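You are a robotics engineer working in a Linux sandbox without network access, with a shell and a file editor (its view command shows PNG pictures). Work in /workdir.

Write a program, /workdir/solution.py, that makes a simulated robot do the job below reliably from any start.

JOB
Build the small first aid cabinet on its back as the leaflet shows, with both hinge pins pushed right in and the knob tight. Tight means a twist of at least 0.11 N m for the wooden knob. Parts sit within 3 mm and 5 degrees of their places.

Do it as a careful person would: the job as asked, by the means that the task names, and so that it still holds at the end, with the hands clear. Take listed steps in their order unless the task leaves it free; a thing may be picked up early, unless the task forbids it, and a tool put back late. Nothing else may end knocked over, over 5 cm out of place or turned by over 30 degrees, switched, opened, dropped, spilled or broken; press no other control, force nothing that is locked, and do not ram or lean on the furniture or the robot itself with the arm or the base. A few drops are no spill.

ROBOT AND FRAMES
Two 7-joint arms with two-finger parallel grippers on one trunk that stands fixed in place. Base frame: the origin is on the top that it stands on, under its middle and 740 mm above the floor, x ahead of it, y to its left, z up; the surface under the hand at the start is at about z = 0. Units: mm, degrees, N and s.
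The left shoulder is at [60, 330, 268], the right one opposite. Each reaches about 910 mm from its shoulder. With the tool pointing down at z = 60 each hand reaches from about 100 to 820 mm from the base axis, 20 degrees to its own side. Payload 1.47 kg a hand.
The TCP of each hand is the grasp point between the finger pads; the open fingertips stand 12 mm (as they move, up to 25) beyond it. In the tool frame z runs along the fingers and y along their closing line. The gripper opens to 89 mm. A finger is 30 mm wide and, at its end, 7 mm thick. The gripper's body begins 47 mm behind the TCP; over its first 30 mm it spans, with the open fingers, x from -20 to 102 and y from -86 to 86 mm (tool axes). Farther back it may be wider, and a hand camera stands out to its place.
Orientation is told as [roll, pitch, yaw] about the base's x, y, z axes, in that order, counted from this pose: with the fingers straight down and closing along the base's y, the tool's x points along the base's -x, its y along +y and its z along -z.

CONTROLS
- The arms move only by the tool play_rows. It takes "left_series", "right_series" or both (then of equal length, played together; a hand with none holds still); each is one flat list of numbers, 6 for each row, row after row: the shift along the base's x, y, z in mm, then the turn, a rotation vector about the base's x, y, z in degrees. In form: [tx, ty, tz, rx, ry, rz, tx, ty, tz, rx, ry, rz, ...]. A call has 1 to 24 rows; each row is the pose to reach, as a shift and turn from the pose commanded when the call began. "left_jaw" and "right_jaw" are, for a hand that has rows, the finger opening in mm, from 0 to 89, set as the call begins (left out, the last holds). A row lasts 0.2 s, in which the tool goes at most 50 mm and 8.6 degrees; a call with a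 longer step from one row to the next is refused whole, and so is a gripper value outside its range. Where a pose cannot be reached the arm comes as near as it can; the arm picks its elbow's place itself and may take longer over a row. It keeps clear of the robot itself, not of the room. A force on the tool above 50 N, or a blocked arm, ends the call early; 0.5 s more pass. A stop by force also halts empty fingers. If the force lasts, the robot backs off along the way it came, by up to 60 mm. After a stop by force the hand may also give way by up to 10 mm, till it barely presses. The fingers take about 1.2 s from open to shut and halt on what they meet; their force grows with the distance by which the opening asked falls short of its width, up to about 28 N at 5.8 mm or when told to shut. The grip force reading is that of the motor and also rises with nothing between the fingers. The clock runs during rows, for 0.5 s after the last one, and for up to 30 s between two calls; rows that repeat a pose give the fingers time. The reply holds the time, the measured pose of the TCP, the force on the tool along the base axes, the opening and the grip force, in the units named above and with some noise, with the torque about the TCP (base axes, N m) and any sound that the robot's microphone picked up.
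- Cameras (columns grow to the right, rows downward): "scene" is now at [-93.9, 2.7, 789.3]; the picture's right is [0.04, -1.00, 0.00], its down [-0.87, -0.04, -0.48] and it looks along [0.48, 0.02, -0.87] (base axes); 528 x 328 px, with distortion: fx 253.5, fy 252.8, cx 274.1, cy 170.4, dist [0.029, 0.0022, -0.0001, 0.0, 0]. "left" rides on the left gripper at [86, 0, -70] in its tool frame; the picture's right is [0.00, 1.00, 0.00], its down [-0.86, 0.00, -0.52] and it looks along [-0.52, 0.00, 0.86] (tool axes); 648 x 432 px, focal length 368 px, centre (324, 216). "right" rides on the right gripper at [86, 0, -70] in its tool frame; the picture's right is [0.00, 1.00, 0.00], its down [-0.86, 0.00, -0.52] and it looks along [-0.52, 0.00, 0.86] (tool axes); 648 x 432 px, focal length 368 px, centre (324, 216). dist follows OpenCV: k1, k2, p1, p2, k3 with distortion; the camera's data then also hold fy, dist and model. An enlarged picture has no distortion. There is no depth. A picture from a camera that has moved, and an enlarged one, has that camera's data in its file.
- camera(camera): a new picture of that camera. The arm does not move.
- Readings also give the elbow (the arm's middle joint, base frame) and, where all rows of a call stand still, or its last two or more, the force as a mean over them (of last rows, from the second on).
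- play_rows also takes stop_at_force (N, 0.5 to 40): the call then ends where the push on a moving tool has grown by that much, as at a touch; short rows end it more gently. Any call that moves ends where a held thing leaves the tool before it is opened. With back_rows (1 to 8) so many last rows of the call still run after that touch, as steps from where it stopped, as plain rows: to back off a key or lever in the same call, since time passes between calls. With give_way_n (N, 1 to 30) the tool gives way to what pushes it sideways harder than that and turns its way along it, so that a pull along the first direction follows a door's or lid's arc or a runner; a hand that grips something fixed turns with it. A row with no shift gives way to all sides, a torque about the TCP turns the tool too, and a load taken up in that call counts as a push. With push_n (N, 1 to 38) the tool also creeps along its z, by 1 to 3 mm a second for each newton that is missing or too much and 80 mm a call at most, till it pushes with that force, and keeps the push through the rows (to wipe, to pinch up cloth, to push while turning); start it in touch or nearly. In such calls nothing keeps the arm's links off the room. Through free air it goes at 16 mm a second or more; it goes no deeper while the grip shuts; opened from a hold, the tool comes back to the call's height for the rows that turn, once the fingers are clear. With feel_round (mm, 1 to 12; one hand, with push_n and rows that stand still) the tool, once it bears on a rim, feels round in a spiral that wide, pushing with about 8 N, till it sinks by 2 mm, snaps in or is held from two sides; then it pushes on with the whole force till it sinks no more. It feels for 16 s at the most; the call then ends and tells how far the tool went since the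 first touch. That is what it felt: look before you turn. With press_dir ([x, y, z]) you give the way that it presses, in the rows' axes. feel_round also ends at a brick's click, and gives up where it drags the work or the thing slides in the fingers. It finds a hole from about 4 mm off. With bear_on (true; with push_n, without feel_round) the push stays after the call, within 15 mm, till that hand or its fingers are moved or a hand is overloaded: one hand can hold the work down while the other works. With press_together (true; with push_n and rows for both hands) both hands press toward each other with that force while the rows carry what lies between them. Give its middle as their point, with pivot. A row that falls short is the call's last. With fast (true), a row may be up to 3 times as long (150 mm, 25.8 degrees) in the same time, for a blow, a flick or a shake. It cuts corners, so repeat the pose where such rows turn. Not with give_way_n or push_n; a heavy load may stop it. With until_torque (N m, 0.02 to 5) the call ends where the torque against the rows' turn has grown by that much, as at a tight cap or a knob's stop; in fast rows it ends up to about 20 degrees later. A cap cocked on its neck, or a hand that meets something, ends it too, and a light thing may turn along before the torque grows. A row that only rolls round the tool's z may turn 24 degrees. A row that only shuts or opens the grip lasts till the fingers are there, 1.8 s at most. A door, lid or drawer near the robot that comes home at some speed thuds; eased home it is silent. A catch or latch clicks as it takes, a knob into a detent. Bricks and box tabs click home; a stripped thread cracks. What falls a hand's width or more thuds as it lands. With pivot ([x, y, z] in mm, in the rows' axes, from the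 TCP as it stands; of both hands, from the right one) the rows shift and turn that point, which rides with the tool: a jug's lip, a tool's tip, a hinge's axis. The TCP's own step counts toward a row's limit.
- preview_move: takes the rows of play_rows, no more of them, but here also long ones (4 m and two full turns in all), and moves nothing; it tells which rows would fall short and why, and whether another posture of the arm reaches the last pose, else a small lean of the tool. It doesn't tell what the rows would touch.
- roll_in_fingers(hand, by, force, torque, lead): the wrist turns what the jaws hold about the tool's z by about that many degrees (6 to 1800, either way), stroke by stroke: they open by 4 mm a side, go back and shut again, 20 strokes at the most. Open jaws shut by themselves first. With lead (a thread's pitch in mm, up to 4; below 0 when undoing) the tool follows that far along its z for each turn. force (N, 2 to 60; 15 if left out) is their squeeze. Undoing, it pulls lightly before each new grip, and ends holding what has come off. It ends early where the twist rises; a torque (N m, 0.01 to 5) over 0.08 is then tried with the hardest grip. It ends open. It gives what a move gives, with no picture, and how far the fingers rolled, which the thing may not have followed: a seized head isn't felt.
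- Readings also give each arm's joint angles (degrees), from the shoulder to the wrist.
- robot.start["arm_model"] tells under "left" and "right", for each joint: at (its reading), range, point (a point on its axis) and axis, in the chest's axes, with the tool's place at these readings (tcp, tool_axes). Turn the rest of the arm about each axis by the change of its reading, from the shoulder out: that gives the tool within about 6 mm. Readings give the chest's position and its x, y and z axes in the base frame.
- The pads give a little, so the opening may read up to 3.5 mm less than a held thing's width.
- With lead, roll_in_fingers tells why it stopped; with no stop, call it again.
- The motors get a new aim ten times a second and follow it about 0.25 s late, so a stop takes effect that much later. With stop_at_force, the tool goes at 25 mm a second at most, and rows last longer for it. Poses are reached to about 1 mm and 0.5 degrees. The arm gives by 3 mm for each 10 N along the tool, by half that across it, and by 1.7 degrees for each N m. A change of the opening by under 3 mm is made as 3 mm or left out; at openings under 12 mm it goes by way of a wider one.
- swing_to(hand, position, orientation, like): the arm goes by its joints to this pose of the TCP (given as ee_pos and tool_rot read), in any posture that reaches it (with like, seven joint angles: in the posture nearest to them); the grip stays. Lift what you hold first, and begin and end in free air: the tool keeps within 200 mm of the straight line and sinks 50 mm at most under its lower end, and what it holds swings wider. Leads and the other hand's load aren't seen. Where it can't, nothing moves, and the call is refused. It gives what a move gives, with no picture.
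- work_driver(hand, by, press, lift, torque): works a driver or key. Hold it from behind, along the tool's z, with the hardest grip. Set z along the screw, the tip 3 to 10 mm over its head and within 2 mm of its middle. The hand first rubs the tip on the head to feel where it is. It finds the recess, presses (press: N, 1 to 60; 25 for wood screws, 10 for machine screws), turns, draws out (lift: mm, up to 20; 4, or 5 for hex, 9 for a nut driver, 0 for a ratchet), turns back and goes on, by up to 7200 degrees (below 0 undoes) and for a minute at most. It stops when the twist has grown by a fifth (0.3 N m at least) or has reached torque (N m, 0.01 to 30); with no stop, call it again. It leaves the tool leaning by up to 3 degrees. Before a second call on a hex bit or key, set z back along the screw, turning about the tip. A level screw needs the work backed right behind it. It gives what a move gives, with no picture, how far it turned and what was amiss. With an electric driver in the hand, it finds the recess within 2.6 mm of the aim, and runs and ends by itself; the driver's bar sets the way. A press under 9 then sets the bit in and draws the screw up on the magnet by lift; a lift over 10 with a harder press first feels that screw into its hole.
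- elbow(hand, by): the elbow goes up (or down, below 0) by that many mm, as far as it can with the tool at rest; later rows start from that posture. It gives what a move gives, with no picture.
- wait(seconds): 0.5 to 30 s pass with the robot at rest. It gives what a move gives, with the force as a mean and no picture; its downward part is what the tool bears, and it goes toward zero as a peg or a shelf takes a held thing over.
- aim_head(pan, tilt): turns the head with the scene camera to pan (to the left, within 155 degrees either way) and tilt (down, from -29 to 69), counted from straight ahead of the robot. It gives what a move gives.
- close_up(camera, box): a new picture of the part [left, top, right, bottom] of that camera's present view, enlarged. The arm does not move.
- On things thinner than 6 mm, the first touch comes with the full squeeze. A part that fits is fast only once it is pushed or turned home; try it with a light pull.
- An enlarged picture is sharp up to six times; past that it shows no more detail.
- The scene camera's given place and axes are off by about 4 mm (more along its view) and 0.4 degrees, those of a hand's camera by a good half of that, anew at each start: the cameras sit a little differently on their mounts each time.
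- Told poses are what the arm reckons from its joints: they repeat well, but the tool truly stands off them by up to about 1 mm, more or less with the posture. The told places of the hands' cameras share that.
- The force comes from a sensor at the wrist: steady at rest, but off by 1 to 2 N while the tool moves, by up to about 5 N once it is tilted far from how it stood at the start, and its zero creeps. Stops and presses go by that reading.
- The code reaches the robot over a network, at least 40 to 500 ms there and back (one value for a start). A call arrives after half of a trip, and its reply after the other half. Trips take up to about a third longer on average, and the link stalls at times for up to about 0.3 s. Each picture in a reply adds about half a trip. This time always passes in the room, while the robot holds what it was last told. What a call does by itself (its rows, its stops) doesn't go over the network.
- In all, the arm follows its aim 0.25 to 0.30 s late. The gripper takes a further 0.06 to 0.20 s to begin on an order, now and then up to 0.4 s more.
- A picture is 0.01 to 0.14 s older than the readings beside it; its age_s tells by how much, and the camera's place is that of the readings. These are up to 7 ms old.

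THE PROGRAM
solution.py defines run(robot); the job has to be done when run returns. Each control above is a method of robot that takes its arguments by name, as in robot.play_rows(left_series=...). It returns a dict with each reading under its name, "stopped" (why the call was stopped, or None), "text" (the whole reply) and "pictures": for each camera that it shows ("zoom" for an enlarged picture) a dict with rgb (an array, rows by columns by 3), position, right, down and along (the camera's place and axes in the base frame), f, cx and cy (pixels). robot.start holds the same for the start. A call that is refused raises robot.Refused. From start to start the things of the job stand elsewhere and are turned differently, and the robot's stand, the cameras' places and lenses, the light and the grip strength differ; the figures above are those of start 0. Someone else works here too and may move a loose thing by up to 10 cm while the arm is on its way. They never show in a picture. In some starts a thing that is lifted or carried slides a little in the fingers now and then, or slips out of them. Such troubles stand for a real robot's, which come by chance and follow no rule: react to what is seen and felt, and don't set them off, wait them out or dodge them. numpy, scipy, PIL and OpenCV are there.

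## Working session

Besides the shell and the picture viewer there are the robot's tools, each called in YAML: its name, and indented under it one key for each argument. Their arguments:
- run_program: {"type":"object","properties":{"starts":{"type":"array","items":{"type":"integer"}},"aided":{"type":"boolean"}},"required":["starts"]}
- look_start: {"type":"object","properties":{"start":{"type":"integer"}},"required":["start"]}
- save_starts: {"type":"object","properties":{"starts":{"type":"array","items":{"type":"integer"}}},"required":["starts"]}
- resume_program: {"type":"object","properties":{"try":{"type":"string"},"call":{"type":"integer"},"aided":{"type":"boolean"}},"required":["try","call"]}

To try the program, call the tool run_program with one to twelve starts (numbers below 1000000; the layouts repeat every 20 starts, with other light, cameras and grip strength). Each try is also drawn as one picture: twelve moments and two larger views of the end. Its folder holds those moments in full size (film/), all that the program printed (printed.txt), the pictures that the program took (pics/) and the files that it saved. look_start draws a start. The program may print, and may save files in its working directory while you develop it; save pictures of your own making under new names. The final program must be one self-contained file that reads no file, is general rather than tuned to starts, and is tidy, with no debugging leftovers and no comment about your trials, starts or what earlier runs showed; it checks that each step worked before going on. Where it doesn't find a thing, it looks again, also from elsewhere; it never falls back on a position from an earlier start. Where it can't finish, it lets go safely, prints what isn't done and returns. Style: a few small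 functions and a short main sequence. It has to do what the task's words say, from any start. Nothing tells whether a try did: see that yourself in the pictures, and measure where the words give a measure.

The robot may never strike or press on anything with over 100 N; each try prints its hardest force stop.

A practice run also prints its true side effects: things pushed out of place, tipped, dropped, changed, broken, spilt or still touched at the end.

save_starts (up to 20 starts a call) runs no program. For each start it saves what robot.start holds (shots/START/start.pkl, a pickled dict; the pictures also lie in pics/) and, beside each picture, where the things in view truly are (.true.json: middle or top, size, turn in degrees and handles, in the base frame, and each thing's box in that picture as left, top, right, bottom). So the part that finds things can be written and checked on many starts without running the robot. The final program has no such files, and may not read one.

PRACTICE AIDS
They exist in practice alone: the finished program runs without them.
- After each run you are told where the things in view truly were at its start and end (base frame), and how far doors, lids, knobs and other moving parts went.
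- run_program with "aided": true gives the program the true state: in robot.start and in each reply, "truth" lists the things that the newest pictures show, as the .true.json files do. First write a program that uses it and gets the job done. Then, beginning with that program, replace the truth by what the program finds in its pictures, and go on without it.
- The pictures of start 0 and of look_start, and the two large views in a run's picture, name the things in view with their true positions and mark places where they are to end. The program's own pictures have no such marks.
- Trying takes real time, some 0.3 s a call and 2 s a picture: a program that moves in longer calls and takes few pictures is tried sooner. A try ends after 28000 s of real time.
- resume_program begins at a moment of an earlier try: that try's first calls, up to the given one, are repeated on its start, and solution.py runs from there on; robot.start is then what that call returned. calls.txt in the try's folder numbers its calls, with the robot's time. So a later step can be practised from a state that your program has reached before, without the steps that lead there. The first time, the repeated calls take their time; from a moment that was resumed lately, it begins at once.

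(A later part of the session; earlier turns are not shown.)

run_program:
  starts: [450,451,452,453,454,455,456,457,458,459,460,461]
  aided: true

```text
start 450: the program ran to its end; ended at 2424 s after 1200 calls; force stops 0; side effects: none; picture: runs/083_start450/film.png
truly, at the start (base frame, mm): cabinet back panel middle [385.0, 20.0, 6.0], turned -90.0 degrees; hinge side middle [365.0, 252.0, 47.0], turned 180.0 degrees; plain side middle [365.0, 201.0, 41.0], turned 180.0 degrees; end board middle [366.0, 421.0, 46.0], turned -90.0 degrees; grooved shelf middle [365.0, 333.0, 42.0], turned -90.0 degrees; end board middle [365.0, 377.0, 46.0], turned -90.0 degrees; grooved shelf middle [365.0, 289.0, 42.0], turned -90.0 degrees; divider middle [355.0, -451.0, 30.0], turned -28.0 degrees; guard rail middle [191.0, 158.0, 6.0], turned -6.0 degrees; guard rail middle [156.0, -40.0, 6.0], turned 22.0 degrees; guard rail middle [224.0, -36.0, 6.0], turned -4.0 degrees; glazed cabinet door middle [360.0, -238.0, 30.0], turned 180.0 degrees; hinge pin middle [231.0, -386.0, 13.0], turned -118.0 degrees; hinge pin middle [271.0, -407.0, 13.0], turned -118.0 degrees; wooden knob middle [577.0, -288.0, 15.0], turned -128.0 degrees; leaflet middle [622.0, 19.0, 133.0], turned -90.0 degrees
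truly, at the end (base frame, mm): cabinet back panel middle [385.0, 20.0, 6.0], turned -90.0 degrees; hinge side middle [295.0, 20.0, 46.0], turned -90.0 degrees; plain side middle [468.0, 20.0, 40.0], turned 90.0 degrees; grooved shelf middle [385.0, -22.0, 41.0], turned 90.0 degrees; grooved shelf middle [385.0, 62.0, 41.0], turned -90.0 degrees; divider middle [385.0, 20.0, 37.0], turned 90.0 degrees; guard rail middle [385.0, 36.0, 72.0], turned 90.0 degrees; guard rail middle [385.0, 120.0, 72.0], turned -90.0 degrees; guard rail middle [385.0, -48.0, 72.0], turned -90.0 degrees; glazed cabinet door middle [379.0, 19.0, 90.0], turned -90.0 degrees; hinge pin middle [289.0, 148.0, 84.0], turned 91.0 degrees; wooden knob middle [456.0, 19.0, 105.0], turned -26.0 degrees; red knob middle [305.0, 565.0, 16.0], turned -90.0 degrees; pin block middle [307.0, -425.0, 8.0], turned -118.0 degrees; short glazing bead middle [415.0, 560.0, 9.0], turned -90.0 degrees; short glazing bead middle [415.0, 605.0, 9.0], turned -90.0 degrees
500 TROUBLE the hinge side does not go in
1536 DOOR [0.7 0.3] 0.4 truth [1. 1.] like [0.98, 0.99]
1646 GAP 1 pic 141 2.4 shift -0.0 truth 2.2
1668 GAP 1 pic 142 0 shift -2.1 truth -0.3
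1789 TROUBLE no hand can bring the hinge pin from where it lies
1812 GAP -1 pic 150 None shift 0.1 truth
1929 TROUBLE no hand can bring the hinge pin from where it lies
1951 GAP -1 pic 157 None shift 0.2 truth
2108 GAP -1 pic 172 4.6 shift -0.0 truth 2.6
2129 GAP -1 pic 173 0 shift -1.4 truth 0.0
2401 DOOR [ 1.4 -0.4] 0.2 truth [1. 1.] like [0.98, 0.99]
2406 GAP 1 pic 180 0 shift 1.1 truth 0.4
2414 GAP -1 pic 181 0 shift -0.5 truth -0.2
end 2423.7 182 pics

start 451: the program ran to its end; ended at 1729 s after 889 calls; force stops 0; side effects: none; picture: runs/083_start451/film.png
truly, at the start (base frame, mm): cabinet back panel middle [386.0, -49.0, 6.0], turned -95.0 degrees; hinge side middle [337.0, 201.0, 47.0], turned -167.0 degrees; plain side middle [348.0, 152.0, 41.0], turned -167.0 degrees; end board middle [300.0, 367.0, 46.0], turned -77.0 degrees; grooved shelf middle [319.0, 281.0, 42.0], turned -77.0 degrees; end board middle [310.0, 324.0, 46.0], turned -77.0 degrees; grooved shelf middle [329.0, 238.0, 42.0], turned -77.0 degrees; divider middle [241.0, -483.0, 30.0], turned 12.0 degrees; guard rail middle [191.0, 9.0, 6.0], turned 19.0 degrees; guard rail middle [162.0, -207.0, 6.0], turned -18.0 degrees; guard rail middle [250.0, -52.0, 6.0], turned 1.0 degrees; glazed cabinet door middle [366.0, -327.0, 30.0], turned 178.0 degrees; wooden knob middle [365.0, -497.0, 15.0], turned -84.0 degrees; leaflet middle [629.0, -80.0, 133.0], turned -90.0 degrees; door rest middle [366.0, -334.0, 9.0], turned -2.0 degrees; board stand middle [324.0, 259.0, 15.0], turned -77.0 degrees
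truly, at the end (base frame, mm): cabinet back panel middle [386.0, -49.0, 6.0], turned -94.0 degrees; hinge side middle [296.0, -43.0, 46.0], turned -95.0 degrees; plain side middle [469.0, -56.0, 40.0], turned 86.0 degrees; end board middle [376.0, -175.0, 45.0], turned -94.0 degrees; grooved shelf middle [383.0, -91.0, 41.0], turned 86.0 degrees; end board middle [396.0, 76.0, 45.0], turned -94.0 degrees; grooved shelf middle [389.0, -8.0, 41.0], turned -94.0 degrees; divider middle [386.0, -50.0, 37.0], turned 86.0 degrees; guard rail middle [387.0, -34.0, 72.0], turned 86.0 degrees; guard rail middle [394.0, 50.0, 72.0], turned -94.0 degrees; guard rail middle [381.0, -117.0, 72.0], turned -94.0 degrees; glazed cabinet door middle [378.0, -50.0, 90.0], turned -94.0 degrees; hinge pin middle [279.0, -170.0, 84.0], turned -94.0 degrees; hinge pin middle [299.0, 85.0, 84.0], turned 85.0 degrees; wooden knob middle [456.0, -56.0, 105.0], turned 11.0 degrees; red knob middle [305.0, 465.0, 16.0], turned -90.0 degrees
918 TROUBLE no hand can bring the rail from where it lies
1134 DOOR [ 0.7 -0.2] 0.2 truth [ 0.7 -1. ] like [0.98, 0.99]
1252 GAP 1 pic 130 9.4 shift -0.4 truth 7.3
1272 GAP 1 pic 131 0 shift -0.5 truth -0.6
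1402 GAP -1 pic 144 9.6 shift -0.1 truth 8.6
1422 GAP -1 pic 145 0 shift -0.5 truth -1.6
1708 DOOR [ 1.5 -0.1] 0.0 truth [ 1.7 -0.9] like [0.95, 0.99]
1713 GAP 1 pic 153 0 shift 2.1 truth 1.3
1720 GAP -1 pic 154 0 shift -0.9 truth -1.2
end 1727.9 155 pics

start 452: the program ran to its end; ended at 1535 s after 836 calls; force stops 0; side effects: none; picture: runs/083_start452/film.png
truly, at the start (base frame, mm): cabinet back panel middle [387.0, 22.0, 6.0], turned -86.0 degrees; hinge side middle [336.0, 304.0, 47.0], turned 170.0 degrees; plain side middle [327.0, 254.0, 41.0], turned 170.0 degrees; end board middle [366.0, 471.0, 46.0], turned -100.0 degrees; grooved shelf middle [350.0, 384.0, 42.0], turned -100.0 degrees; end board middle [358.0, 427.0, 46.0], turned -100.0 degrees; grooved shelf middle [343.0, 341.0, 42.0], turned -100.0 degrees; divider middle [344.0, -404.0, 30.0], turned 14.0 degrees; guard rail middle [165.0, 119.0, 6.0], turned -30.0 degrees; guard rail middle [197.0, -58.0, 6.0], turned 0.0 degrees; guard rail middle [239.0, 48.0, 6.0], turned -4.0 degrees; glazed cabinet door middle [360.0, -238.0, 30.0], turned 180.0 degrees; hinge pin middle [209.0, -438.0, 13.0], turned -76.0 degrees; hinge pin middle [252.0, -427.0, 13.0], turned -76.0 degrees; wooden knob middle [443.0, -435.0, 15.0], turned -120.0 degrees; leaflet middle [615.0, 77.0, 133.0], turned -90.0 degrees
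truly, at the end (base frame, mm): cabinet back panel middle [387.0, 22.0, 6.0], turned -86.0 degrees; hinge side middle [297.0, 16.0, 46.0], turned -86.0 degrees; plain side middle [470.0, 28.0, 40.0], turned 94.0 degrees; end board middle [395.0, -103.0, 45.0], turned -86.0 degrees; grooved shelf middle [390.0, -20.0, 41.0], turned 94.0 degrees; end board middle [379.0, 148.0, 45.0], turned -86.0 degrees; grooved shelf middle [384.0, 64.0, 41.0], turned -86.0 degrees; divider middle [387.0, 22.0, 37.0], turned 94.0 degrees; guard rail middle [381.0, 122.0, 72.0], turned 94.0 degrees; guard rail middle [386.0, 38.0, 72.0], turned -86.0 degrees; guard rail middle [392.0, -46.0, 72.0], turned 94.0 degrees; glazed cabinet door middle [380.0, 21.0, 90.0], turned -86.0 degrees; hinge pin middle [299.0, -112.0, 84.0], turned -87.0 degrees; wooden knob middle [458.0, 26.0, 105.0], turned -18.0 degrees; red knob middle [305.0, 565.0, 16.0], turned -90.0 degrees; pin block middle [291.0, -418.0, 8.0], turned -76.0 degrees
976 DOOR [-0.2 -0.5] 0.3 truth [ 0.6 -0. ] like [0.98, 0.99]
1084 GAP 1 pic 126 5.1 shift -0.3 truth 4.0
1102 GAP 1 pic 127 0 shift -1.0 truth 0.1
1228 GAP -1 pic 141 4.8 shift 0.1 truth 3.8
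1251 GAP -1 pic 142 0 shift -1.1 truth 1.3
1516 DOOR [ 0.3 -0.4] 0.3 truth [ 0.6 -0. ] like [0.98, 0.99]
1520 GAP 1 pic 149 0 shift 0.7 truth -0.5
1526 GAP -1 pic 150 0 shift 0.0 truth 1.0
end 1533.8 151 pics

start 453: the program ran to its end; ended at 1528 s after 842 calls; force stops 0; side effects: none; picture: runs/083_start453/film.png
truly, at the start (base frame, mm): cabinet back panel middle [405.0, -68.0, 6.0], turned -97.0 degrees; hinge side middle [303.0, 206.0, 47.0], turned 164.0 degrees; plain side middle [289.0, 158.0, 41.0], turned 164.0 degrees; end board middle [351.0, 369.0, 46.0], turned -106.0 degrees; grooved shelf middle [326.0, 284.0, 42.0], turned -106.0 degrees; end board middle [339.0, 327.0, 46.0], turned -106.0 degrees; grooved shelf middle [314.0, 242.0, 42.0], turned -106.0 degrees; divider middle [347.0, -571.0, 30.0], turned -35.0 degrees; guard rail middle [130.0, -51.0, 6.0], turned -18.0 degrees; guard rail middle [196.0, -195.0, 6.0], turned -2.0 degrees; guard rail middle [223.0, 0.0, 6.0], turned -13.0 degrees; glazed cabinet door middle [374.0, -338.0, 30.0], turned 179.0 degrees; hinge pin middle [269.0, -517.0, 13.0], turned -125.0 degrees; wooden knob middle [546.0, -500.0, 15.0], turned -105.0 degrees; door rest middle [374.0, -344.0, 9.0], turned -1.0 degrees; leaflet middle [629.0, -80.0, 133.0], turned -90.0 degrees
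truly, at the end (base frame, mm): cabinet back panel middle [405.0, -68.0, 6.0], turned -97.0 degrees; hinge side middle [316.0, -57.0, 46.0], turned -97.0 degrees; plain side middle [487.0, -78.0, 40.0], turned 83.0 degrees; end board middle [389.0, -193.0, 45.0], turned -97.0 degrees; grooved shelf middle [400.0, -110.0, 41.0], turned 83.0 degrees; end board middle [421.0, 57.0, 45.0], turned -97.0 degrees; grooved shelf middle [411.0, -26.0, 41.0], turned -97.0 degrees; divider middle [406.0, -68.0, 37.0], turned 83.0 degrees; guard rail middle [418.0, 31.0, 72.0], turned -97.0 degrees; guard rail middle [407.0, -52.0, 72.0], turned -97.0 degrees; guard rail middle [397.0, -135.0, 72.0], turned -97.0 degrees; glazed cabinet door middle [399.0, -68.0, 90.0], turned -97.0 degrees; wooden knob middle [476.0, -77.0, 105.0], turned -20.0 degrees; red knob middle [305.0, 465.0, 16.0], turned -90.0 degrees; pin block middle [301.0, -540.0, 8.0], turned -125.0 degrees; long glazing bead middle [380.0, 550.0, 9.0], turned 0.0 degrees
1008 DOOR [0.6 1.1] 0.5 truth [0.8 1. ] like [0.84, 0.98]
1101 GAP 1 pic 128 4.8 shift 0.0 truth 2.8
1119 GAP 1 pic 129 0 shift -0.5 truth -0.9
1242 GAP -1 pic 142 10.4 shift 0.3 truth 9.0
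1261 GAP -1 pic 143 0 shift -0.3 truth -0.1
1509 DOOR [0.  0.8] 0.1 truth [0.8 1. ] like [0.81, 0.98]
1513 GAP 1 pic 150 0 shift -0.5 truth 0.1
1519 GAP -1 pic 151 0 shift 0.0 truth -0.2
end 1527.8 152 pics

start 454: the program ran to its end; ended at 1764 s after 913 calls; force stops 0; side effects: none; picture: runs/083_start454/film.png
truly, at the start (base frame, mm): cabinet back panel middle [367.0, 15.0, 6.0], turned -89.0 degrees; hinge side middle [379.0, 295.0, 47.0], turned 173.0 degrees; plain side middle [373.0, 245.0, 41.0], turned 173.0 degrees; end board middle [398.0, 463.0, 46.0], turned -97.0 degrees; grooved shelf middle [388.0, 376.0, 42.0], turned -97.0 degrees; end board middle [393.0, 419.0, 46.0], turned -97.0 degrees; grooved shelf middle [383.0, 332.0, 42.0], turned -97.0 degrees; divider middle [313.0, -399.0, 30.0], turned 4.0 degrees; guard rail middle [179.0, 126.0, 6.0], turned 13.0 degrees; guard rail middle [158.0, -70.0, 6.0], turned 16.0 degrees; guard rail middle [230.0, 29.0, 6.0], turned -4.0 degrees; glazed cabinet door middle [360.0, -238.0, 30.0], turned 180.0 degrees; hinge pin middle [218.0, -406.0, 13.0], turned -86.0 degrees; wooden knob middle [539.0, -319.0, 15.0], turned -88.0 degrees; board stand middle [385.0, 354.0, 15.0], turned -97.0 degrees; leaflet middle [630.0, 2.0, 133.0], turned -89.0 degrees
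truly, at the end (base frame, mm): cabinet back panel middle [367.0, 16.0, 6.0], turned -89.0 degrees; hinge side middle [276.0, 15.0, 46.0], turned -89.0 degrees; plain side middle [450.0, 17.0, 40.0], turned 91.0 degrees; end board middle [368.0, -110.0, 45.0], turned -89.0 degrees; grooved shelf middle [367.0, -26.0, 41.0], turned 91.0 degrees; end board middle [365.0, 142.0, 45.0], turned -89.0 degrees; grooved shelf middle [366.0, 58.0, 41.0], turned -89.0 degrees; divider middle [366.0, 16.0, 37.0], turned 91.0 degrees; guard rail middle [367.0, 31.0, 72.0], turned 91.0 degrees; guard rail middle [366.0, 116.0, 72.0], turned -89.0 degrees; guard rail middle [368.0, -52.0, 72.0], turned 91.0 degrees; glazed cabinet door middle [360.0, 16.0, 90.0], turned -90.0 degrees; wooden knob middle [438.0, 16.0, 105.0], turned -170.0 degrees; red knob middle [305.0, 565.0, 16.0], turned -90.0 degrees; pin block middle [258.0, -403.0, 8.0], turned -86.0 degrees; short glazing bead middle [415.0, 560.0, 9.0], turned -90.0 degrees
944 TROUBLE no hand can bring the rail from where it lies
1157 DOOR [ 0.4 -0.2] 0.4 truth [ 0.9 -0. ] like [0.98, 0.98]
1273 GAP 1 pic 131 11.2 shift -0.0 truth 9.5
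1292 GAP 1 pic 132 0 shift -1.0 truth -1.1
1429 GAP -1 pic 146 11.6 shift 0.2 truth 11.1
1452 GAP -1 pic 147 0 shift -0.9 truth -0.7
1703 DOOR [ 0.2 -1.8] 0.5 truth [ 0.9 -2. ] like [0.98, 0.98]
1723 TROUBLE the door sits askew
1742 DOOR [-0.3 -0.4] -0.2 truth [-0.1  0. ] like [0.95, 0.97]
1748 GAP 1 pic 156 0 shift -1.0 truth 1.4
1755 GAP -1 pic 157 0 shift -0.2 truth -0.2
end 1764.2 158 pics

start 455: the program ran to its end; ended at 1732 s after 927 calls; force stops 0; side effects: none; picture: runs/083_start455/film.png
truly, at the start (base frame, mm): cabinet back panel middle [381.0, 24.0, 6.0], turned -92.0 degrees; hinge side middle [299.0, 302.0, 47.0], turned -166.0 degrees; plain side middle [311.0, 253.0, 41.0], turned -166.0 degrees; end board middle [259.0, 467.0, 46.0], turned -76.0 degrees; grooved shelf middle [280.0, 381.0, 42.0], turned -76.0 degrees; end board middle [270.0, 424.0, 46.0], turned -76.0 degrees; grooved shelf middle [290.0, 339.0, 42.0], turned -76.0 degrees; divider middle [318.0, -431.0, 30.0], turned -7.0 degrees; guard rail middle [178.0, 103.0, 6.0], turned 17.0 degrees; guard rail middle [150.0, -81.0, 6.0], turned -9.0 degrees; guard rail middle [242.0, 36.0, 6.0], turned 9.0 degrees; glazed cabinet door middle [360.0, -238.0, 30.0], turned 180.0 degrees; hinge pin middle [224.0, -419.0, 13.0], turned -97.0 degrees; wooden knob middle [538.0, -359.0, 15.0], turned -100.0 degrees; board stand middle [285.0, 360.0, 15.0], turned -76.0 degrees; door rest middle [360.0, -245.0, 9.0], turned 0.0 degrees
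truly, at the end (base frame, mm): cabinet back panel middle [380.0, 25.0, 6.0], turned -92.0 degrees; hinge side middle [290.0, 29.0, 46.0], turned -92.0 degrees; plain side middle [464.0, 22.0, 40.0], turned 88.0 degrees; end board middle [376.0, -101.0, 45.0], turned -92.0 degrees; grooved shelf middle [379.0, -17.0, 41.0], turned 88.0 degrees; end board middle [385.0, 151.0, 45.0], turned -92.0 degrees; grooved shelf middle [382.0, 67.0, 41.0], turned -92.0 degrees; divider middle [381.0, 25.0, 37.0], turned 88.0 degrees; guard rail middle [381.0, 41.0, 72.0], turned 88.0 degrees; guard rail middle [384.0, 125.0, 72.0], turned -92.0 degrees; guard rail middle [377.0, -43.0, 72.0], turned 88.0 degrees; glazed cabinet door middle [373.0, 26.0, 90.0], turned -92.0 degrees; wooden knob middle [450.0, 23.0, 105.0], turned 176.0 degrees; red knob middle [305.0, 565.0, 16.0], turned -90.0 degrees; pin block middle [263.0, -424.0, 8.0], turned -98.0 degrees; short glazing bead middle [415.0, 560.0, 9.0], turned -90.0 degrees
922 TROUBLE no hand can bring the rail from where it lies
1126 DOOR [ 1.6 -0.7] -0.6 truth [1.2 0. ] like [0.92, 0.99]
1144 TROUBLE the door sits askew
1162 DOOR [-0.6 -0.2] 0.2 truth [-0.8  1. ] like [0.95, 0.99]
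1259 GAP 1 pic 132 3.4 shift 0.4 truth 2.1
1277 GAP 1 pic 133 0 shift -0.5 truth -1.0
1410 GAP -1 pic 147 9.3 shift -0.1 truth 8.7
1433 GAP -1 pic 148 0 shift -0.1 truth -0.1
1710 DOOR [-0.5 -1.3] 0.0 truth [-0.8 -0. ] like [0.98, 0.99]
1716 GAP 1 pic 155 0 shift -1.0 truth -0.5
1723 GAP -1 pic 156 0 shift -0.0 truth 0.8
end 1731.9 157 pics

start 456: the program ran to its end; ended at 1490 s after 818 calls; force stops 0; side effects: none; picture: runs/083_start456/film.png
truly, at the start (base frame, mm): cabinet back panel middle [392.0, 34.0, 6.0], turned -96.0 degrees; hinge side middle [334.0, 290.0, 47.0], turned -174.0 degrees; plain side middle [339.0, 240.0, 41.0], turned -174.0 degrees; end board middle [317.0, 459.0, 46.0], turned -84.0 degrees; grooved shelf middle [326.0, 371.0, 42.0], turned -84.0 degrees; end board middle [321.0, 415.0, 46.0], turned -84.0 degrees; grooved shelf middle [330.0, 327.0, 42.0], turned -84.0 degrees; divider middle [323.0, -438.0, 30.0], turned 0.0 degrees; guard rail middle [132.0, 8.0, 6.0], turned -15.0 degrees; guard rail middle [193.0, -103.0, 6.0], turned 5.0 degrees; guard rail middle [240.0, 72.0, 6.0], turned 4.0 degrees; glazed cabinet door middle [373.0, -250.0, 30.0], turned 180.0 degrees; hinge pin middle [228.0, -438.0, 13.0], turned -90.0 degrees; wooden knob middle [432.0, -385.0, 15.0], turned -77.0 degrees; board stand middle [328.0, 349.0, 15.0], turned -84.0 degrees; leaflet middle [629.0, 20.0, 133.0], turned -90.0 degrees
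truly, at the end (base frame, mm): cabinet back panel middle [392.0, 33.0, 6.0], turned -95.0 degrees; hinge side middle [302.0, 42.0, 46.0], turned -96.0 degrees; plain side middle [475.0, 26.0, 40.0], turned 85.0 degrees; end board middle [380.0, -92.0, 45.0], turned -95.0 degrees; grooved shelf middle [388.0, -8.0, 41.0], turned 85.0 degrees; end board middle [404.0, 159.0, 45.0], turned -95.0 degrees; grooved shelf middle [396.0, 76.0, 41.0], turned -95.0 degrees; divider middle [392.0, 34.0, 37.0], turned 85.0 degrees; guard rail middle [402.0, 133.0, 72.0], turned 85.0 degrees; guard rail middle [394.0, 50.0, 72.0], turned -95.0 degrees; guard rail middle [386.0, -34.0, 72.0], turned 85.0 degrees; glazed cabinet door middle [385.0, 34.0, 90.0], turned -95.0 degrees; hinge pin middle [283.0, -85.0, 84.0], turned -95.0 degrees; wooden knob middle [462.0, 27.0, 105.0], turned -168.0 degrees; red knob middle [305.0, 565.0, 16.0], turned -90.0 degrees; pin block middle [268.0, -438.0, 8.0], turned -90.0 degrees
966 DOOR [0.9 0.1] 0.4 truth [0.7 0. ] like [0.93, 0.99]
1062 GAP 1 pic 126 3.9 shift -0.1 truth 2.5
1079 GAP 1 pic 127 0 shift -0.3 truth -0.3
1200 GAP -1 pic 140 12.1 shift 0.3 truth 9.9
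1220 GAP -1 pic 141 0 shift -0.4 truth -0.1
1470 DOOR [ 0.1 -0.2] 0.2 truth [-0.3 -0.1] like [0.95, 0.98]
1475 GAP 1 pic 148 0 shift 1.1 truth -0.2
1481 GAP -1 pic 149 0 shift -0.4 truth 0.7
end 1489.0 150 pics

start 457: the program ran to its end; ended at 1858 s after 962 calls; force stops 0; side effects: none; picture: runs/083_start457/film.png
truly, at the start (base frame, mm): cabinet back panel middle [385.0, -55.0, 6.0], turned -93.0 degrees; hinge side middle [273.0, 192.0, 47.0], turned 170.0 degrees; plain side middle [264.0, 142.0, 41.0], turned 170.0 degrees; end board middle [302.0, 358.0, 46.0], turned -100.0 degrees; grooved shelf middle [287.0, 272.0, 42.0], turned -100.0 degrees; end board middle [295.0, 315.0, 46.0], turned -100.0 degrees; grooved shelf middle [279.0, 228.0, 42.0], turned -100.0 degrees; divider middle [261.0, -555.0, 30.0], turned -35.0 degrees; guard rail middle [141.0, -16.0, 6.0], turned -15.0 degrees; guard rail middle [174.0, -205.0, 6.0], turned -9.0 degrees; guard rail middle [218.0, -15.0, 6.0], turned 7.0 degrees; glazed cabinet door middle [366.0, -323.0, 30.0], turned -179.0 degrees; wooden knob middle [514.0, -501.0, 15.0], turned -74.0 degrees; board stand middle [283.0, 250.0, 15.0], turned -100.0 degrees; door rest middle [366.0, -329.0, 9.0], turned 1.0 degrees; leaflet middle [624.0, -84.0, 133.0], turned -89.0 degrees
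truly, at the end (base frame, mm): cabinet back panel middle [384.0, -55.0, 6.0], turned -92.0 degrees; hinge side middle [295.0, -52.0, 46.0], turned -92.0 degrees; plain side middle [468.0, -58.0, 40.0], turned 88.0 degrees; end board middle [380.0, -181.0, 45.0], turned -92.0 degrees; grooved shelf middle [383.0, -97.0, 41.0], turned 88.0 degrees; end board middle [390.0, 71.0, 45.0], turned -92.0 degrees; grooved shelf middle [386.0, -13.0, 41.0], turned -92.0 degrees; divider middle [384.0, -54.0, 37.0], turned 88.0 degrees; guard rail middle [389.0, 45.0, 72.0], turned -92.0 degrees; guard rail middle [385.0, -39.0, 72.0], turned -92.0 degrees; guard rail middle [382.0, -123.0, 72.0], turned -92.0 degrees; glazed cabinet door middle [377.0, -56.0, 90.0], turned -92.0 degrees; hinge pin middle [293.0, 77.0, 84.0], turned 86.0 degrees; hinge pin middle [282.0, -179.0, 84.0], turned -92.0 degrees; wooden knob middle [455.0, -59.0, 105.0], turned 19.0 degrees; red knob middle [305.0, 465.0, 16.0], turned -90.0 degrees
757 TROUBLE the rail slipped out of the fingers
1062 TROUBLE the door slipped out of the fingers
1328 DOOR [1.1 1.1] 0.1 truth [1.2 1. ] like [0.85, 0.99]
1423 GAP 1 pic 146 10.4 shift -0.2 truth 9.3
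1441 GAP 1 pic 147 0 shift -0.4 truth -0.3
1570 GAP -1 pic 161 12.0 shift -0.4 truth 9.9
1589 GAP -1 pic 162 0 shift -1.4 truth -0.4
1837 DOOR [ 1.1 -0.3] 0.1 truth [1.3 0. ] like [0.98, 0.99]
1842 GAP 1 pic 169 0 shift 0.9 truth -0.2
1848 GAP -1 pic 170 0 shift -0.9 truth 0.7
end 1857.1 171 pics

start 458: the program ran to its end; ended at 1877 s after 1007 calls; force stops 0; side effects: none; picture: runs/083_start458/film.png
truly, at the start (base frame, mm): cabinet back panel middle [379.0, 19.0, 6.0], turned -94.0 degrees; hinge side middle [380.0, 281.0, 47.0], turned 163.0 degrees; plain side middle [364.0, 233.0, 41.0], turned 163.0 degrees; end board middle [430.0, 442.0, 46.0], turned -107.0 degrees; grooved shelf middle [404.0, 359.0, 42.0], turned -107.0 degrees; end board middle [417.0, 400.0, 46.0], turned -107.0 degrees; grooved shelf middle [391.0, 317.0, 42.0], turned -107.0 degrees; divider middle [321.0, -445.0, 30.0], turned -21.0 degrees; guard rail middle [162.0, 142.0, 6.0], turned 19.0 degrees; guard rail middle [170.0, -32.0, 6.0], turned 21.0 degrees; guard rail middle [245.0, 36.0, 6.0], turned 0.0 degrees; glazed cabinet door middle [360.0, -238.0, 30.0], turned 180.0 degrees; hinge pin middle [232.0, -412.0, 13.0], turned -111.0 degrees; wooden knob middle [503.0, -407.0, 15.0], turned -52.0 degrees; leaflet middle [619.0, -20.0, 133.0], turned -90.0 degrees; board stand middle [397.0, 338.0, 15.0], turned -107.0 degrees
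truly, at the end (base frame, mm): cabinet back panel middle [379.0, 20.0, 6.0], turned -94.0 degrees; hinge side middle [290.0, 27.0, 46.0], turned -95.0 degrees; plain side middle [462.0, 14.0, 40.0], turned 86.0 degrees; end board middle [370.0, -105.0, 45.0], turned -94.0 degrees; grooved shelf middle [376.0, -22.0, 41.0], turned 86.0 degrees; end board middle [390.0, 146.0, 45.0], turned -94.0 degrees; grooved shelf middle [383.0, 62.0, 41.0], turned -94.0 degrees; divider middle [379.0, 21.0, 37.0], turned 85.0 degrees; guard rail middle [387.0, 120.0, 72.0], turned 86.0 degrees; guard rail middle [381.0, 36.0, 72.0], turned -94.0 degrees; guard rail middle [374.0, -47.0, 72.0], turned 86.0 degrees; glazed cabinet door middle [372.0, 21.0, 90.0], turned -95.0 degrees; wooden knob middle [450.0, 15.0, 105.0], turned -141.0 degrees; red knob middle [305.0, 565.0, 16.0], turned -90.0 degrees; pin block middle [270.0, -426.0, 8.0], turned -110.0 degrees; short glazing bead middle [415.0, 560.0, 9.0], turned -90.0 degrees
955 TROUBLE no hand can bring the rail from where it lies
1158 DOOR [ 0.8 -0. ] 0.2 truth [1.5 0.1] like [0.96, 0.99]
1284 GAP 1 pic 135 3.4 shift -0.8 truth 1.9
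1303 GAP 1 pic 136 0 shift -0.7 truth -0.7
1336 TROUBLE the hinge pin slipped out of the fingers
1362 GAP -1 pic 141 None shift -0.4 truth
1504 GAP -1 pic 155 4.2 shift 0.0 truth 3.2
1530 GAP -1 pic 156 0 shift -1.2 truth -0.4
1791 DOOR [1.5 0.7] 0.1 truth [1.5 1.1] like [0.98, 0.99]
1811 TROUBLE the door sits askew
1830 DOOR [-0.2  0.1] 0.1 truth [-0.5  0.9] like [0.98, 0.99]
1836 GAP 1 pic 165 0 shift -0.1 truth 0.2
1843 GAP -1 pic 166 0.7 shift 0.1 truth 0.7
1866 GAP -1 pic 167 0 shift -0.4 truth -0.4
end 1875.8 168 pics

start 459: the program ran to its end; ended at 1606 s after 838 calls; force stops 0; side effects: none; picture: runs/083_start459/film.png
truly, at the start (base frame, mm): cabinet back panel middle [316.0, -19.0, 6.0], turned -90.0 degrees; hinge side middle [258.0, 239.0, 47.0], turned -172.0 degrees; plain side middle [265.0, 188.0, 41.0], turned -172.0 degrees; end board middle [234.0, 406.0, 46.0], turned -82.0 degrees; grooved shelf middle [246.0, 319.0, 42.0], turned -82.0 degrees; end board middle [240.0, 363.0, 46.0], turned -82.0 degrees; grooved shelf middle [253.0, 275.0, 42.0], turned -82.0 degrees; divider middle [320.0, -449.0, 30.0], turned -5.0 degrees; guard rail middle [99.0, 63.0, 6.0], turned 5.0 degrees; guard rail middle [126.0, -178.0, 6.0], turned 3.0 degrees; guard rail middle [170.0, -52.0, 6.0], turned 9.0 degrees; glazed cabinet door middle [313.0, -276.0, 30.0], turned 179.0 degrees; wooden knob middle [497.0, -360.0, 15.0], turned -109.0 degrees; door rest middle [312.0, -283.0, 9.0], turned -1.0 degrees; leaflet middle [579.0, -30.0, 133.0], turned -90.0 degrees; board stand middle [249.0, 297.0, 15.0], turned -82.0 degrees
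truly, at the end (base frame, mm): cabinet back panel middle [315.0, -19.0, 6.0], turned -89.0 degrees; hinge side middle [225.0, -20.0, 46.0], turned -89.0 degrees; plain side middle [399.0, -18.0, 40.0], turned 91.0 degrees; end board middle [317.0, -145.0, 45.0], turned -89.0 degrees; grooved shelf middle [316.0, -61.0, 41.0], turned 91.0 degrees; end board middle [314.0, 107.0, 45.0], turned -89.0 degrees; grooved shelf middle [315.0, 23.0, 41.0], turned -89.0 degrees; divider middle [316.0, -19.0, 37.0], turned 91.0 degrees; guard rail middle [315.0, 81.0, 72.0], turned 91.0 degrees; guard rail middle [316.0, -3.0, 72.0], turned -89.0 degrees; guard rail middle [317.0, -87.0, 72.0], turned -90.0 degrees; glazed cabinet door middle [308.0, -19.0, 90.0], turned -89.0 degrees; wooden knob middle [385.0, -18.0, 105.0], turned -15.0 degrees; red knob middle [255.0, 515.0, 16.0], turned -90.0 degrees; short glazing bead middle [365.0, 510.0, 9.0], turned -90.0 degrees; short glazing bead middle [365.0, 555.0, 9.0], turned -90.0 degrees
1057 DOOR [0.8 0.5] -0.1 truth [ 0.9 -0. ] like [0.98, 0.99]
1152 GAP 1 pic 127 3.5 shift -0.0 truth 2.6
1171 GAP 1 pic 128 0 shift -0.6 truth -0.1
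1302 GAP -1 pic 142 3.8 shift -1.0 truth 1.7
1321 GAP -1 pic 143 0 shift -0.8 truth 0.0
1584 DOOR [ 0.2 -1.1] 0.0 truth [-0.1  0. ] like [0.98, 0.99]
1589 GAP 1 pic 150 0.1 shift -0.1 truth 0.2
1596 GAP -1 pic 151 0 shift -1.2 truth 0.1
end 1606.1 152 pics

start 460: the program ran to its end; ended at 1954 s after 903 calls; force stops 0; side effects: none; picture: runs/083_start460/film.png
truly, at the start (base frame, mm): cabinet back panel middle [387.0, 39.0, 6.0], turned -91.0 degrees; hinge side middle [363.0, 278.0, 47.0], turned -169.0 degrees; plain side middle [372.0, 228.0, 41.0], turned -169.0 degrees; grooved shelf middle [348.0, 358.0, 42.0], turned -79.0 degrees; end board middle [339.0, 401.0, 46.0], turned -79.0 degrees; grooved shelf middle [356.0, 314.0, 42.0], turned -79.0 degrees; divider middle [341.0, -396.0, 30.0], turned 6.0 degrees; guard rail middle [178.0, 117.0, 6.0], turned -2.0 degrees; guard rail middle [135.0, -24.0, 6.0], turned -3.0 degrees; guard rail middle [265.0, 73.0, 6.0], turned -1.0 degrees; glazed cabinet door middle [360.0, -238.0, 30.0], turned 180.0 degrees; hinge pin middle [247.0, -405.0, 13.0], turned -84.0 degrees; wooden knob middle [587.0, -291.0, 15.0], turned -122.0 degrees; leaflet middle [629.0, 20.0, 133.0], turned -90.0 degrees; board stand middle [352.0, 336.0, 15.0], turned -79.0 degrees; short glazing bead middle [415.0, 560.0, 9.0], turned -90.0 degrees
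truly, at the end (base frame, mm): cabinet back panel middle [387.0, 39.0, 6.0], turned -91.0 degrees; hinge side middle [297.0, 41.0, 46.0], turned -91.0 degrees; plain side middle [471.0, 37.0, 40.0], turned 89.0 degrees; end board middle [384.0, -87.0, 45.0], turned -91.0 degrees; grooved shelf middle [386.0, -3.0, 41.0], turned 89.0 degrees; end board middle [390.0, 165.0, 45.0], turned -91.0 degrees; grooved shelf middle [388.0, 81.0, 41.0], turned -91.0 degrees; divider middle [387.0, 39.0, 37.0], turned 88.0 degrees; guard rail middle [388.0, 55.0, 72.0], turned 89.0 degrees; guard rail middle [390.0, 138.0, 72.0], turned -91.0 degrees; guard rail middle [386.0, -29.0, 72.0], turned 89.0 degrees; glazed cabinet door middle [381.0, 39.0, 90.0], turned -91.0 degrees; hinge pin middle [288.0, -88.0, 84.0], turned -93.0 degrees; hinge pin middle [294.0, 169.0, 84.0], turned 89.0 degrees; wooden knob middle [458.0, 37.0, 105.0], turned -27.0 degrees; red knob middle [305.0, 565.0, 16.0], turned -90.0 degrees
1026 TROUBLE no hand can bring the rail from where it lies
1119 TROUBLE no hand can bring the rail from where it lies
1343 DOOR [ 0.7 -0.4] -0.1 truth [0.2 0. ] like [0.98, 0.99]
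1466 GAP 1 pic 133 3.2 shift 0.1 truth 2.2
1487 GAP 1 pic 134 0 shift -1.3 truth -0.4
1638 GAP -1 pic 148 5.0 shift -0.8 truth 4.0
1667 GAP -1 pic 149 0 shift -1.1 truth -0.8
1930 DOOR [0.4 0. ] 0.1 truth [0.1 1. ] like [0.98, 0.99]
1936 GAP 1 pic 156 0 shift 0.6 truth 1.2
1944 GAP -1 pic 157 0 shift -0.4 truth -0.1
end 1954.0 158 pics

start 461: the program ran to its end; ended at 2011 s after 1014 calls; force stops 0; side effects: none; picture: runs/083_start461/film.png
truly, at the start (base frame, mm): cabinet back panel middle [404.0, -43.0, 6.0], turned -89.0 degrees; hinge side middle [305.0, 206.0, 47.0], turned 166.0 degrees; plain side middle [293.0, 157.0, 41.0], turned 166.0 degrees; end board middle [346.0, 370.0, 46.0], turned -104.0 degrees; grooved shelf middle [325.0, 285.0, 42.0], turned -104.0 degrees; end board middle [336.0, 327.0, 46.0], turned -104.0 degrees; grooved shelf middle [314.0, 242.0, 42.0], turned -104.0 degrees; divider middle [329.0, -496.0, 30.0], turned 13.0 degrees; guard rail middle [149.0, 13.0, 6.0], turned -9.0 degrees; guard rail middle [154.0, -185.0, 6.0], turned -1.0 degrees; guard rail middle [263.0, -50.0, 6.0], turned 12.0 degrees; glazed cabinet door middle [367.0, -316.0, 30.0], turned -178.0 degrees; wooden knob middle [495.0, -521.0, 15.0], turned -89.0 degrees; leaflet middle [629.0, -80.0, 133.0], turned -90.0 degrees; door rest middle [367.0, -323.0, 9.0], turned 2.0 degrees; board stand middle [320.0, 263.0, 15.0], turned -104.0 degrees
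truly, at the end (base frame, mm): cabinet back panel middle [403.0, -43.0, 6.0], turned -89.0 degrees; hinge side middle [313.0, -44.0, 46.0], turned -89.0 degrees; plain side middle [486.0, -41.0, 40.0], turned 91.0 degrees; end board middle [406.0, -168.0, 45.0], turned -89.0 degrees; grooved shelf middle [404.0, -85.0, 41.0], turned 91.0 degrees; end board middle [402.0, 84.0, 45.0], turned -89.0 degrees; grooved shelf middle [403.0, 0.0, 41.0], turned -89.0 degrees; divider middle [403.0, -43.0, 37.0], turned 91.0 degrees; guard rail middle [402.0, 57.0, 72.0], turned 91.0 degrees; guard rail middle [403.0, -26.0, 72.0], turned -89.0 degrees; guard rail middle [404.0, -110.0, 72.0], turned -89.0 degrees; glazed cabinet door middle [397.0, -42.0, 90.0], turned -89.0 degrees; wooden knob middle [474.0, -41.0, 105.0], turned 7.0 degrees; red knob middle [305.0, 465.0, 16.0], turned -90.0 degrees; pin block middle [275.0, -508.0, 8.0], turned -77.0 degrees; long glazing bead middle [380.0, 550.0, 9.0], turned 0.0 degrees
893 TROUBLE the rail slipped out of the fingers
1050 TROUBLE no hand can bring the rail from where it lies
1227 TROUBLE the door does not lie flat
1387 DOOR [-0.3 -0.5] 0.5 truth [-0.1  0. ] like [0.98, 0.99]
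1508 GAP 1 pic 142 3.6 shift -0.8 truth 1.9
1528 GAP 1 pic 143 0 shift -2.2 truth -0.5
1665 GAP -1 pic 157 6.6 shift 0.4 truth 6.5
1686 GAP -1 pic 158 0 shift -0.2 truth 0.4
1951 DOOR [-1.4  0.3] 0.3 truth [-2.1  1. ] like [0.98, 0.99]
1971 TROUBLE the door sits askew
1989 DOOR [-0.3 -0.1] -0.1 truth [-1.1  1. ] like [0.98, 0.99]
1994 GAP 1 pic 167 0.2 shift -0.2 truth 0.3
2002 GAP -1 pic 168 0 shift -0.0 truth 0.9
end 2009.5 169 pics
```

```bash
cd /workdir/dev; python3 ok.py 83 | cut -c1-190; W=170 ./lg 83 450 180 700 'TROUBLE|HUNTED|>> |FIT|INHAND|SLID|PROBE|touch_down' | head -60; echo; W=170 ./lg 83 450 1670 2060 'TROUBLE|HUNTED|>> |FIT|jaw.: 0|no reach' | head -50
```

```text
083_start450 missing [] worst [('glazed cabinet door', [1.1, 1.0, -0.0]), ('wooden knob', [0.9, 0.5, -0.0])] pins [0.4, 0.3] tilt 0
083_start451 missing [] worst [('glazed cabinet door', [1.7, -0.9, 0.0]), ('wooden knob', [1.5, -0.1, -0.0])] pins [1.3, 1.3] tilt 0
083_start452 missing [] worst [('hinge pin', [-1.0, 0.8, 0.0]), ('wooden knob', [1.0, 0.6, -0.0])] pins [-0.5, -1.0] tilt 0
083_start453 missing [] worst [('glazed cabinet door', [0.8, 1.0, -0.0]), ('wooden knob', [-0.1, 1.0, 0.0])] pins [0.4, 0.2] tilt 0
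083_start454 missing [] worst [('hinge pin', [1.3, 0.2, 0.1]), ('hinge side', [0.3, -1.0, -0.0])] pins [1.3, 0.2] tilt 0
083_start455 missing [] worst [('plain side', [0.1, 1.1, -0.0]), ('divider', [-0.0, 1.0, -0.0])] pins [-0.6, -0.8] tilt 0
083_start456 missing [] worst [('grooved shelf', [-1.1, 0.0, 0.0]), ('guard rail', [-1.0, 0.5, 0.0])] pins [-0.2, -0.6] tilt 0
083_start457 missing [] worst [('wooden knob', [1.6, 0.6, -0.0]), ('end board', [-0.1, 1.5, 0.1])] pins [-0.2, -0.6] tilt 0
083_start458 missing [] worst [('end board', [-0.7, 1.1, -0.1]), ('hinge pin', [0.2, 1.1, -0.0])] pins [0.2, 0.4] tilt 0
083_start459 missing [] worst [('guard rail', [0.1, 1.3, -0.0]), ('guard rail', [0.1, 1.2, 0.0])] pins [0.2, -0.0] tilt 0
083_start460 missing [] worst [('hinge pin', [1.2, 0.8, -0.0]), ('guard rail', [1.0, 0.8, 0.1])] pins [1.2, 0.2] tilt 0
083_start461 missing [] worst [('end board', [-1.0, 1.5, 0.1]), ('hinge pin', [-0.8, 1.5, 0.1])] pins [0.3, -0.8] tilt 0
 184.4 offset plain side [-0.44 -0.19 0.12 -0. 0.09 0.36] touch_down
 236.0 PROBE left plain side True 21 [1.08 1.01 0.26]
 241.8 >> check left plain side
 245.4 FIT refit joined pic 26 moved [-0.3 -0.03 -0.02 -0.01 0.01 -0.05] like 0.99 -> [386.17 19.86 11.87 -0.01 0.01 -90.]
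 245.4 FIT check PLAIN_SIDE pic 26 moved [0. -0.09 -0.17 0. -0.07 0.02] like 0.97 -> [469.26 19.86 77.72 0. -0.07 90.02]
 254.7 >> find left hinge side
 260.6 >> take left hinge side
 272.4 FIT straddle HINGE_SIDE pic 28 moved [1.31 0.18 -0.07 0. -0.01 -0.1] like 0.97 -> [365.03 245.73 78.96 0. -0.01 179.73]
 283.3 INHAND hinge side 29 [-0.1 -6.1 -32.] tilt 0
 287.7 INHAND hinge side 30 [0.4 -7.1 -33.] tilt 0
 295.7 INHAND hinge side 31 [0.3 -6.8 -32.6] tilt 0
 299.7 INHAND hinge side 32 [0.1 -7.4 -33.4] tilt 0
 305.5 INHAND hinge side 33 [-1.6 -7.4 -35.8] tilt 0
 309.6 INHAND hinge side 34 [-0.7 -7.1 -35.9] tilt 0
 309.6 >> insert left
 313.0 INHAND hinge side 35 [7.2 -7.6 -66.8] tilt 0
 313.0 FIT refit joined pic 35 moved [-0.08 -0.66 0.17 0. -0.01 0.04] like 0.96 -> [385.51 19.94 12.06 0. -0.01 -89.97]
 313.0 INHAND hinge side 36 [7.2 -7.6 -66.8] tilt 0
 313.0 SLID hinge side 40
 313.0 INHAND hinge side 37 [7.2 -7.6 -66.8] tilt 0
 313.0 offset hinge side [-2.4 26.51 34.88 -0.3 -0.01 0.27] touch_down
 316.6 offset hinge side [0.26 -0.29 34.91 0.3 0.19 -0.24] touch_down
 318.0 offset hinge side [0.56 0.08 34.7 0.4 0.19 -0.24] touch_down
 398.9 PROBE left hinge side False 35 [1.37 -0.27 -0.13]
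 405.9 INHAND hinge side 38 [-13.4 -7.7 -31.8] tilt 1
 405.9 FIT refit joined pic 38 moved [-0.06 -0.03 0.07 0. -0.01 -0.04] like 0.96 -> [385.48 20. 11.96 0. -0.01 -90.]
 405.9 offset hinge side [-2.7 26.33 -0.09 0. -0.11 0.3] touch_down
 408.4 offset hinge side [-0. 0.35 12.17 -0.4 0.29 -0.2] touch_down
 411.2 offset hinge side [0.1 0.25 0.07 -0.4 0.29 -0.2] touch_down
 495.6 PROBE left hinge side False 35 [-1.03 -0.44 -0.4]
 499.9 TROUBLE the hinge side does not go in
 553.6 >> hunt left hinge side
 566.9 HUNTED hinge side [373. 246.5 78. 0. 0. 179.9] truth [([372.0, 252.0, 47.0], 180.0, 0)]
 566.9 >> take left hinge side
 580.5 FIT straddle HINGE_SIDE pic 42 moved [0.39 1.16 0.25 0. -0.01 -0.08] like 0.97 -> [372.65 245.33 78.25 0. -0.01 179.78]
 590.2 INHAND hinge side 43 [0.7 -6.4 -31.8] tilt 0
 594.9 INHAND hinge side 44 [0.6 -7.3 -32.1] tilt 0
 603.0 INHAND hinge side 45 [0.7 -7.4 -31.9] tilt 0
 607.1 INHAND hinge side 46 [1.2 -7.2 -32.3] tilt 0
 612.8 INHAND hinge side 47 [-0. -7.1 -35.1] tilt 0
 616.8 INHAND hinge side 48 [-0.1 -7.7 -34.9] tilt 0
 616.8 >> insert left
 620.2 INHAND hinge side 49 [-0.4 -7.2 -35.] tilt 0
 620.2 FIT refit joined pic 49 moved [0.03 -1.19 0.24 0.01 -0.02 -0.11] like 0.96 -> [385.87 19.78 12.18 0.01 -0.02 -89.99]
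 620.2 INHAND hinge side 50 [-0.4 -7.2 -35.] tilt 0
 620.2 offset hinge side [-21.71 27.33 35.02 -0. 0.19 0.29] touch_down
 623.4 offset hinge side [-0.31 0.03 34.82 0. 0.19 -0.11] touch_down
 628.1 offset hinge side [0.09 0.03 2.62 0. 0.19 -0.11] touch_down
 631.0 PROBE left hinge side True 1 [-0.3 -0.2 0.19]
 636.7 >> check left hinge side
 640.3 FIT refit joined pic 51 moved [0.11 0.06 0.04 -0. -0. 0.02] like 0.99 -> [385.93 19.66 11.98 -0. -0. -89.97]
 640.3 FIT check HINGE_SIDE pic 51 moved [0.31 -0.25 -0.51 0. -0.24 0.1] like 0.97 -> [302.68 19.31 77.43 0. -0.24 -89.87]
 654.7 >> find left end board
 662.6 FIT mistaken END_BOARD pic 52 moved [0.04 0.09 0.24 0. -0. 0.] like 0.94 -> [365.98 377.77 79.24 0. -0. 179.92]
 662.6 FIT mistaken END_BOARD pic 52 moved [0.05 0.17 0.34 -0. -0. 0.01] like 0.94 -> [366.29 421.79 79.35 -0. -0. -179.93]
 662.6 >> take left end board
 673.4 FIT straddle END_BOARD pic 53 moved [0.02 -0. -0.24 -0. -0. -0.35] like 0.94 -> [366.32 421.96 78.76 -0. -0. 179.71]
 684.8 INHAND end board 54 [-0.2 0.9 -33.1] tilt 0
 691.7 INHAND end board 55 [-0.4 0.3 -38.8] tilt 0
 691.7 SLID end board 5.5

 1671.9 FIT refit joined pic 143 moved [0.06 0.02 -0.37 -0. 0.08 -0.05] like 0.86 -> [385.91 21.4 11.71 -0. 0.08 -90.48]
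 1671.9 FIT check PIN pic 143 moved [-0.09 0.6 -0.04 0. 0.02 0.02] like 0.56 -> [288.33 -117.69 84.04 0. 0.02 -90.47]
 1679.6 >> find right hinge pin
 1684.5 no reach right [218.95 -413.2 32.94 0. 0. 63.73]
 1684.5 >> take right hinge pin
 1692.6 FIT straddle PIN pic 145 moved [0.85 -0.79 -0.17 -0. 0. -0.57] like 0.84 -> [225.83 -397.47 12.77 -0. 0. -116.84]
 1694.2 TROUBLE the right hand does not get through
 1694.2 no reach right [217.03 -417.1 32.56 0. -10. 63.73]
 1694.2 no reach right [217.03 -417.1 32.56 0. 10. -116.27]
 1694.2 no reach right [220.87 -409.31 32.56 0. 10. 63.73]
 1694.2 no reach right [220.87 -409.31 32.56 0. -10. -116.27]
 1694.2 no reach right [215.9 -419.38 31.98 0. -16. 63.73]
 1694.2 no reach right [215.9 -419.38 31.98 0. 16. -116.27]
 1694.2 no reach right [222. -407.02 31.98 0. 16. 63.73]
 1694.2 no reach right [222. -407.02 31.98 0. -16. -116.27]
 1703.3 no reach left [218.95 -413.2 32.94 0. 0. 63.73]
 1703.3 no reach left [218.95 -413.2 32.94 0. 0. -116.27]
 1703.3 no reach left [217.03 -417.1 32.56 0. -10. 63.73]
 1703.3 no reach left [217.03 -417.1 32.56 0. 10. -116.27]
 1703.3 no reach left [220.87 -409.31 32.56 0. 10. 63.73]
 1703.3 no reach left [220.87 -409.31 32.56 0. -10. -116.27]
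 1703.3 no reach left [215.9 -419.38 31.98 0. -16. 63.73]
 1703.3 no reach left [215.9 -419.38 31.98 0. 16. -116.27]
 1703.3 no reach left [222. -407.02 31.98 0. 16. 63.73]
 1703.3 >> take left hinge pin
 1720.7 FIT straddle PIN pic 146 moved [2.67 -1.15 -0.06 -0. -0. -1.2] like 0.82 -> [224.7 -398.94 12.89 -0. -0. -117.46]
 1724.9 TROUBLE the fingers met something beside the hinge pin
 1724.9 >> rake hinge pin
 1739.3 no reach right [224.15 -382.32 30.94 0. 0. -26.27]
 1739.3 no reach left [224.15 -382.32 30.94 0. 0. -26.27]
 1739.3 no reach right [224.15 -382.32 30.94 0. 0. -26.27]
 1739.3 no reach left [224.15 -382.32 30.94 0. 0. -26.27]
 1739.3 >> take right hinge pin
 1755.2 FIT straddle PIN pic 147 moved [0.87 -0.02 -0.14 0. -0. 0.4] like 0.97 -> [226.52 -397.83 12.8 -0. -0. -115.87]
 1758.4 TROUBLE the fingers met something beside the hinge pin
 1766.9 no reach left [240.3 -390.28 30.94 0. 0. 153.73]
 1766.9 >> take right hinge pin
 1777.8 FIT straddle PIN pic 148 moved [1.08 0.08 -0.14 -0. -0. 0.23] like 0.97 -> [226.51 -398.06 12.8 -0. -0. -116.04]
 1781.1 TROUBLE the fingers met something beside the hinge pin
 1789.4 no reach left [240.3 -390.28 30.94 0. 0. 153.73]
 1789.4 TROUBLE no hand can bring the hinge pin from where it lies
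 1812.0 FIT refit joined pic 150 moved [-0. -1. 0.13 -0.02 0.01 -0.06] like 0.81 -> [385.92 21.07 12.24 -0.02 0.01 -90.5]
 1812.0 FIT pin_gap PIN pic 150 moved [-0.23 1.52 -0. 0. -0. -0.03] like 0.05 -> [289.02 207.29 84.1 0. -0. 89.46]
 1812.0 >> find right hinge pin
 1824.6 no reach right [219.18 -413.58 32.97 0. 0. 64.26]
 1824.6 >> take right hinge pin
 1832.6 FIT straddle PIN pic 152 moved [0.44 -0.82 -0.15 -0. 0. -1.21] like 0.87 -> [226.06 -397.4 12.82 -0. 0. -116.96]
 1834.2 TROUBLE the right hand does not get through
 1834.2 no reach right [217.29 -417.49 32.59 0. -10. 64.26]
 1834.2 no reach right [217.29 -417.49 32.59 0. 10. -115.74]
```

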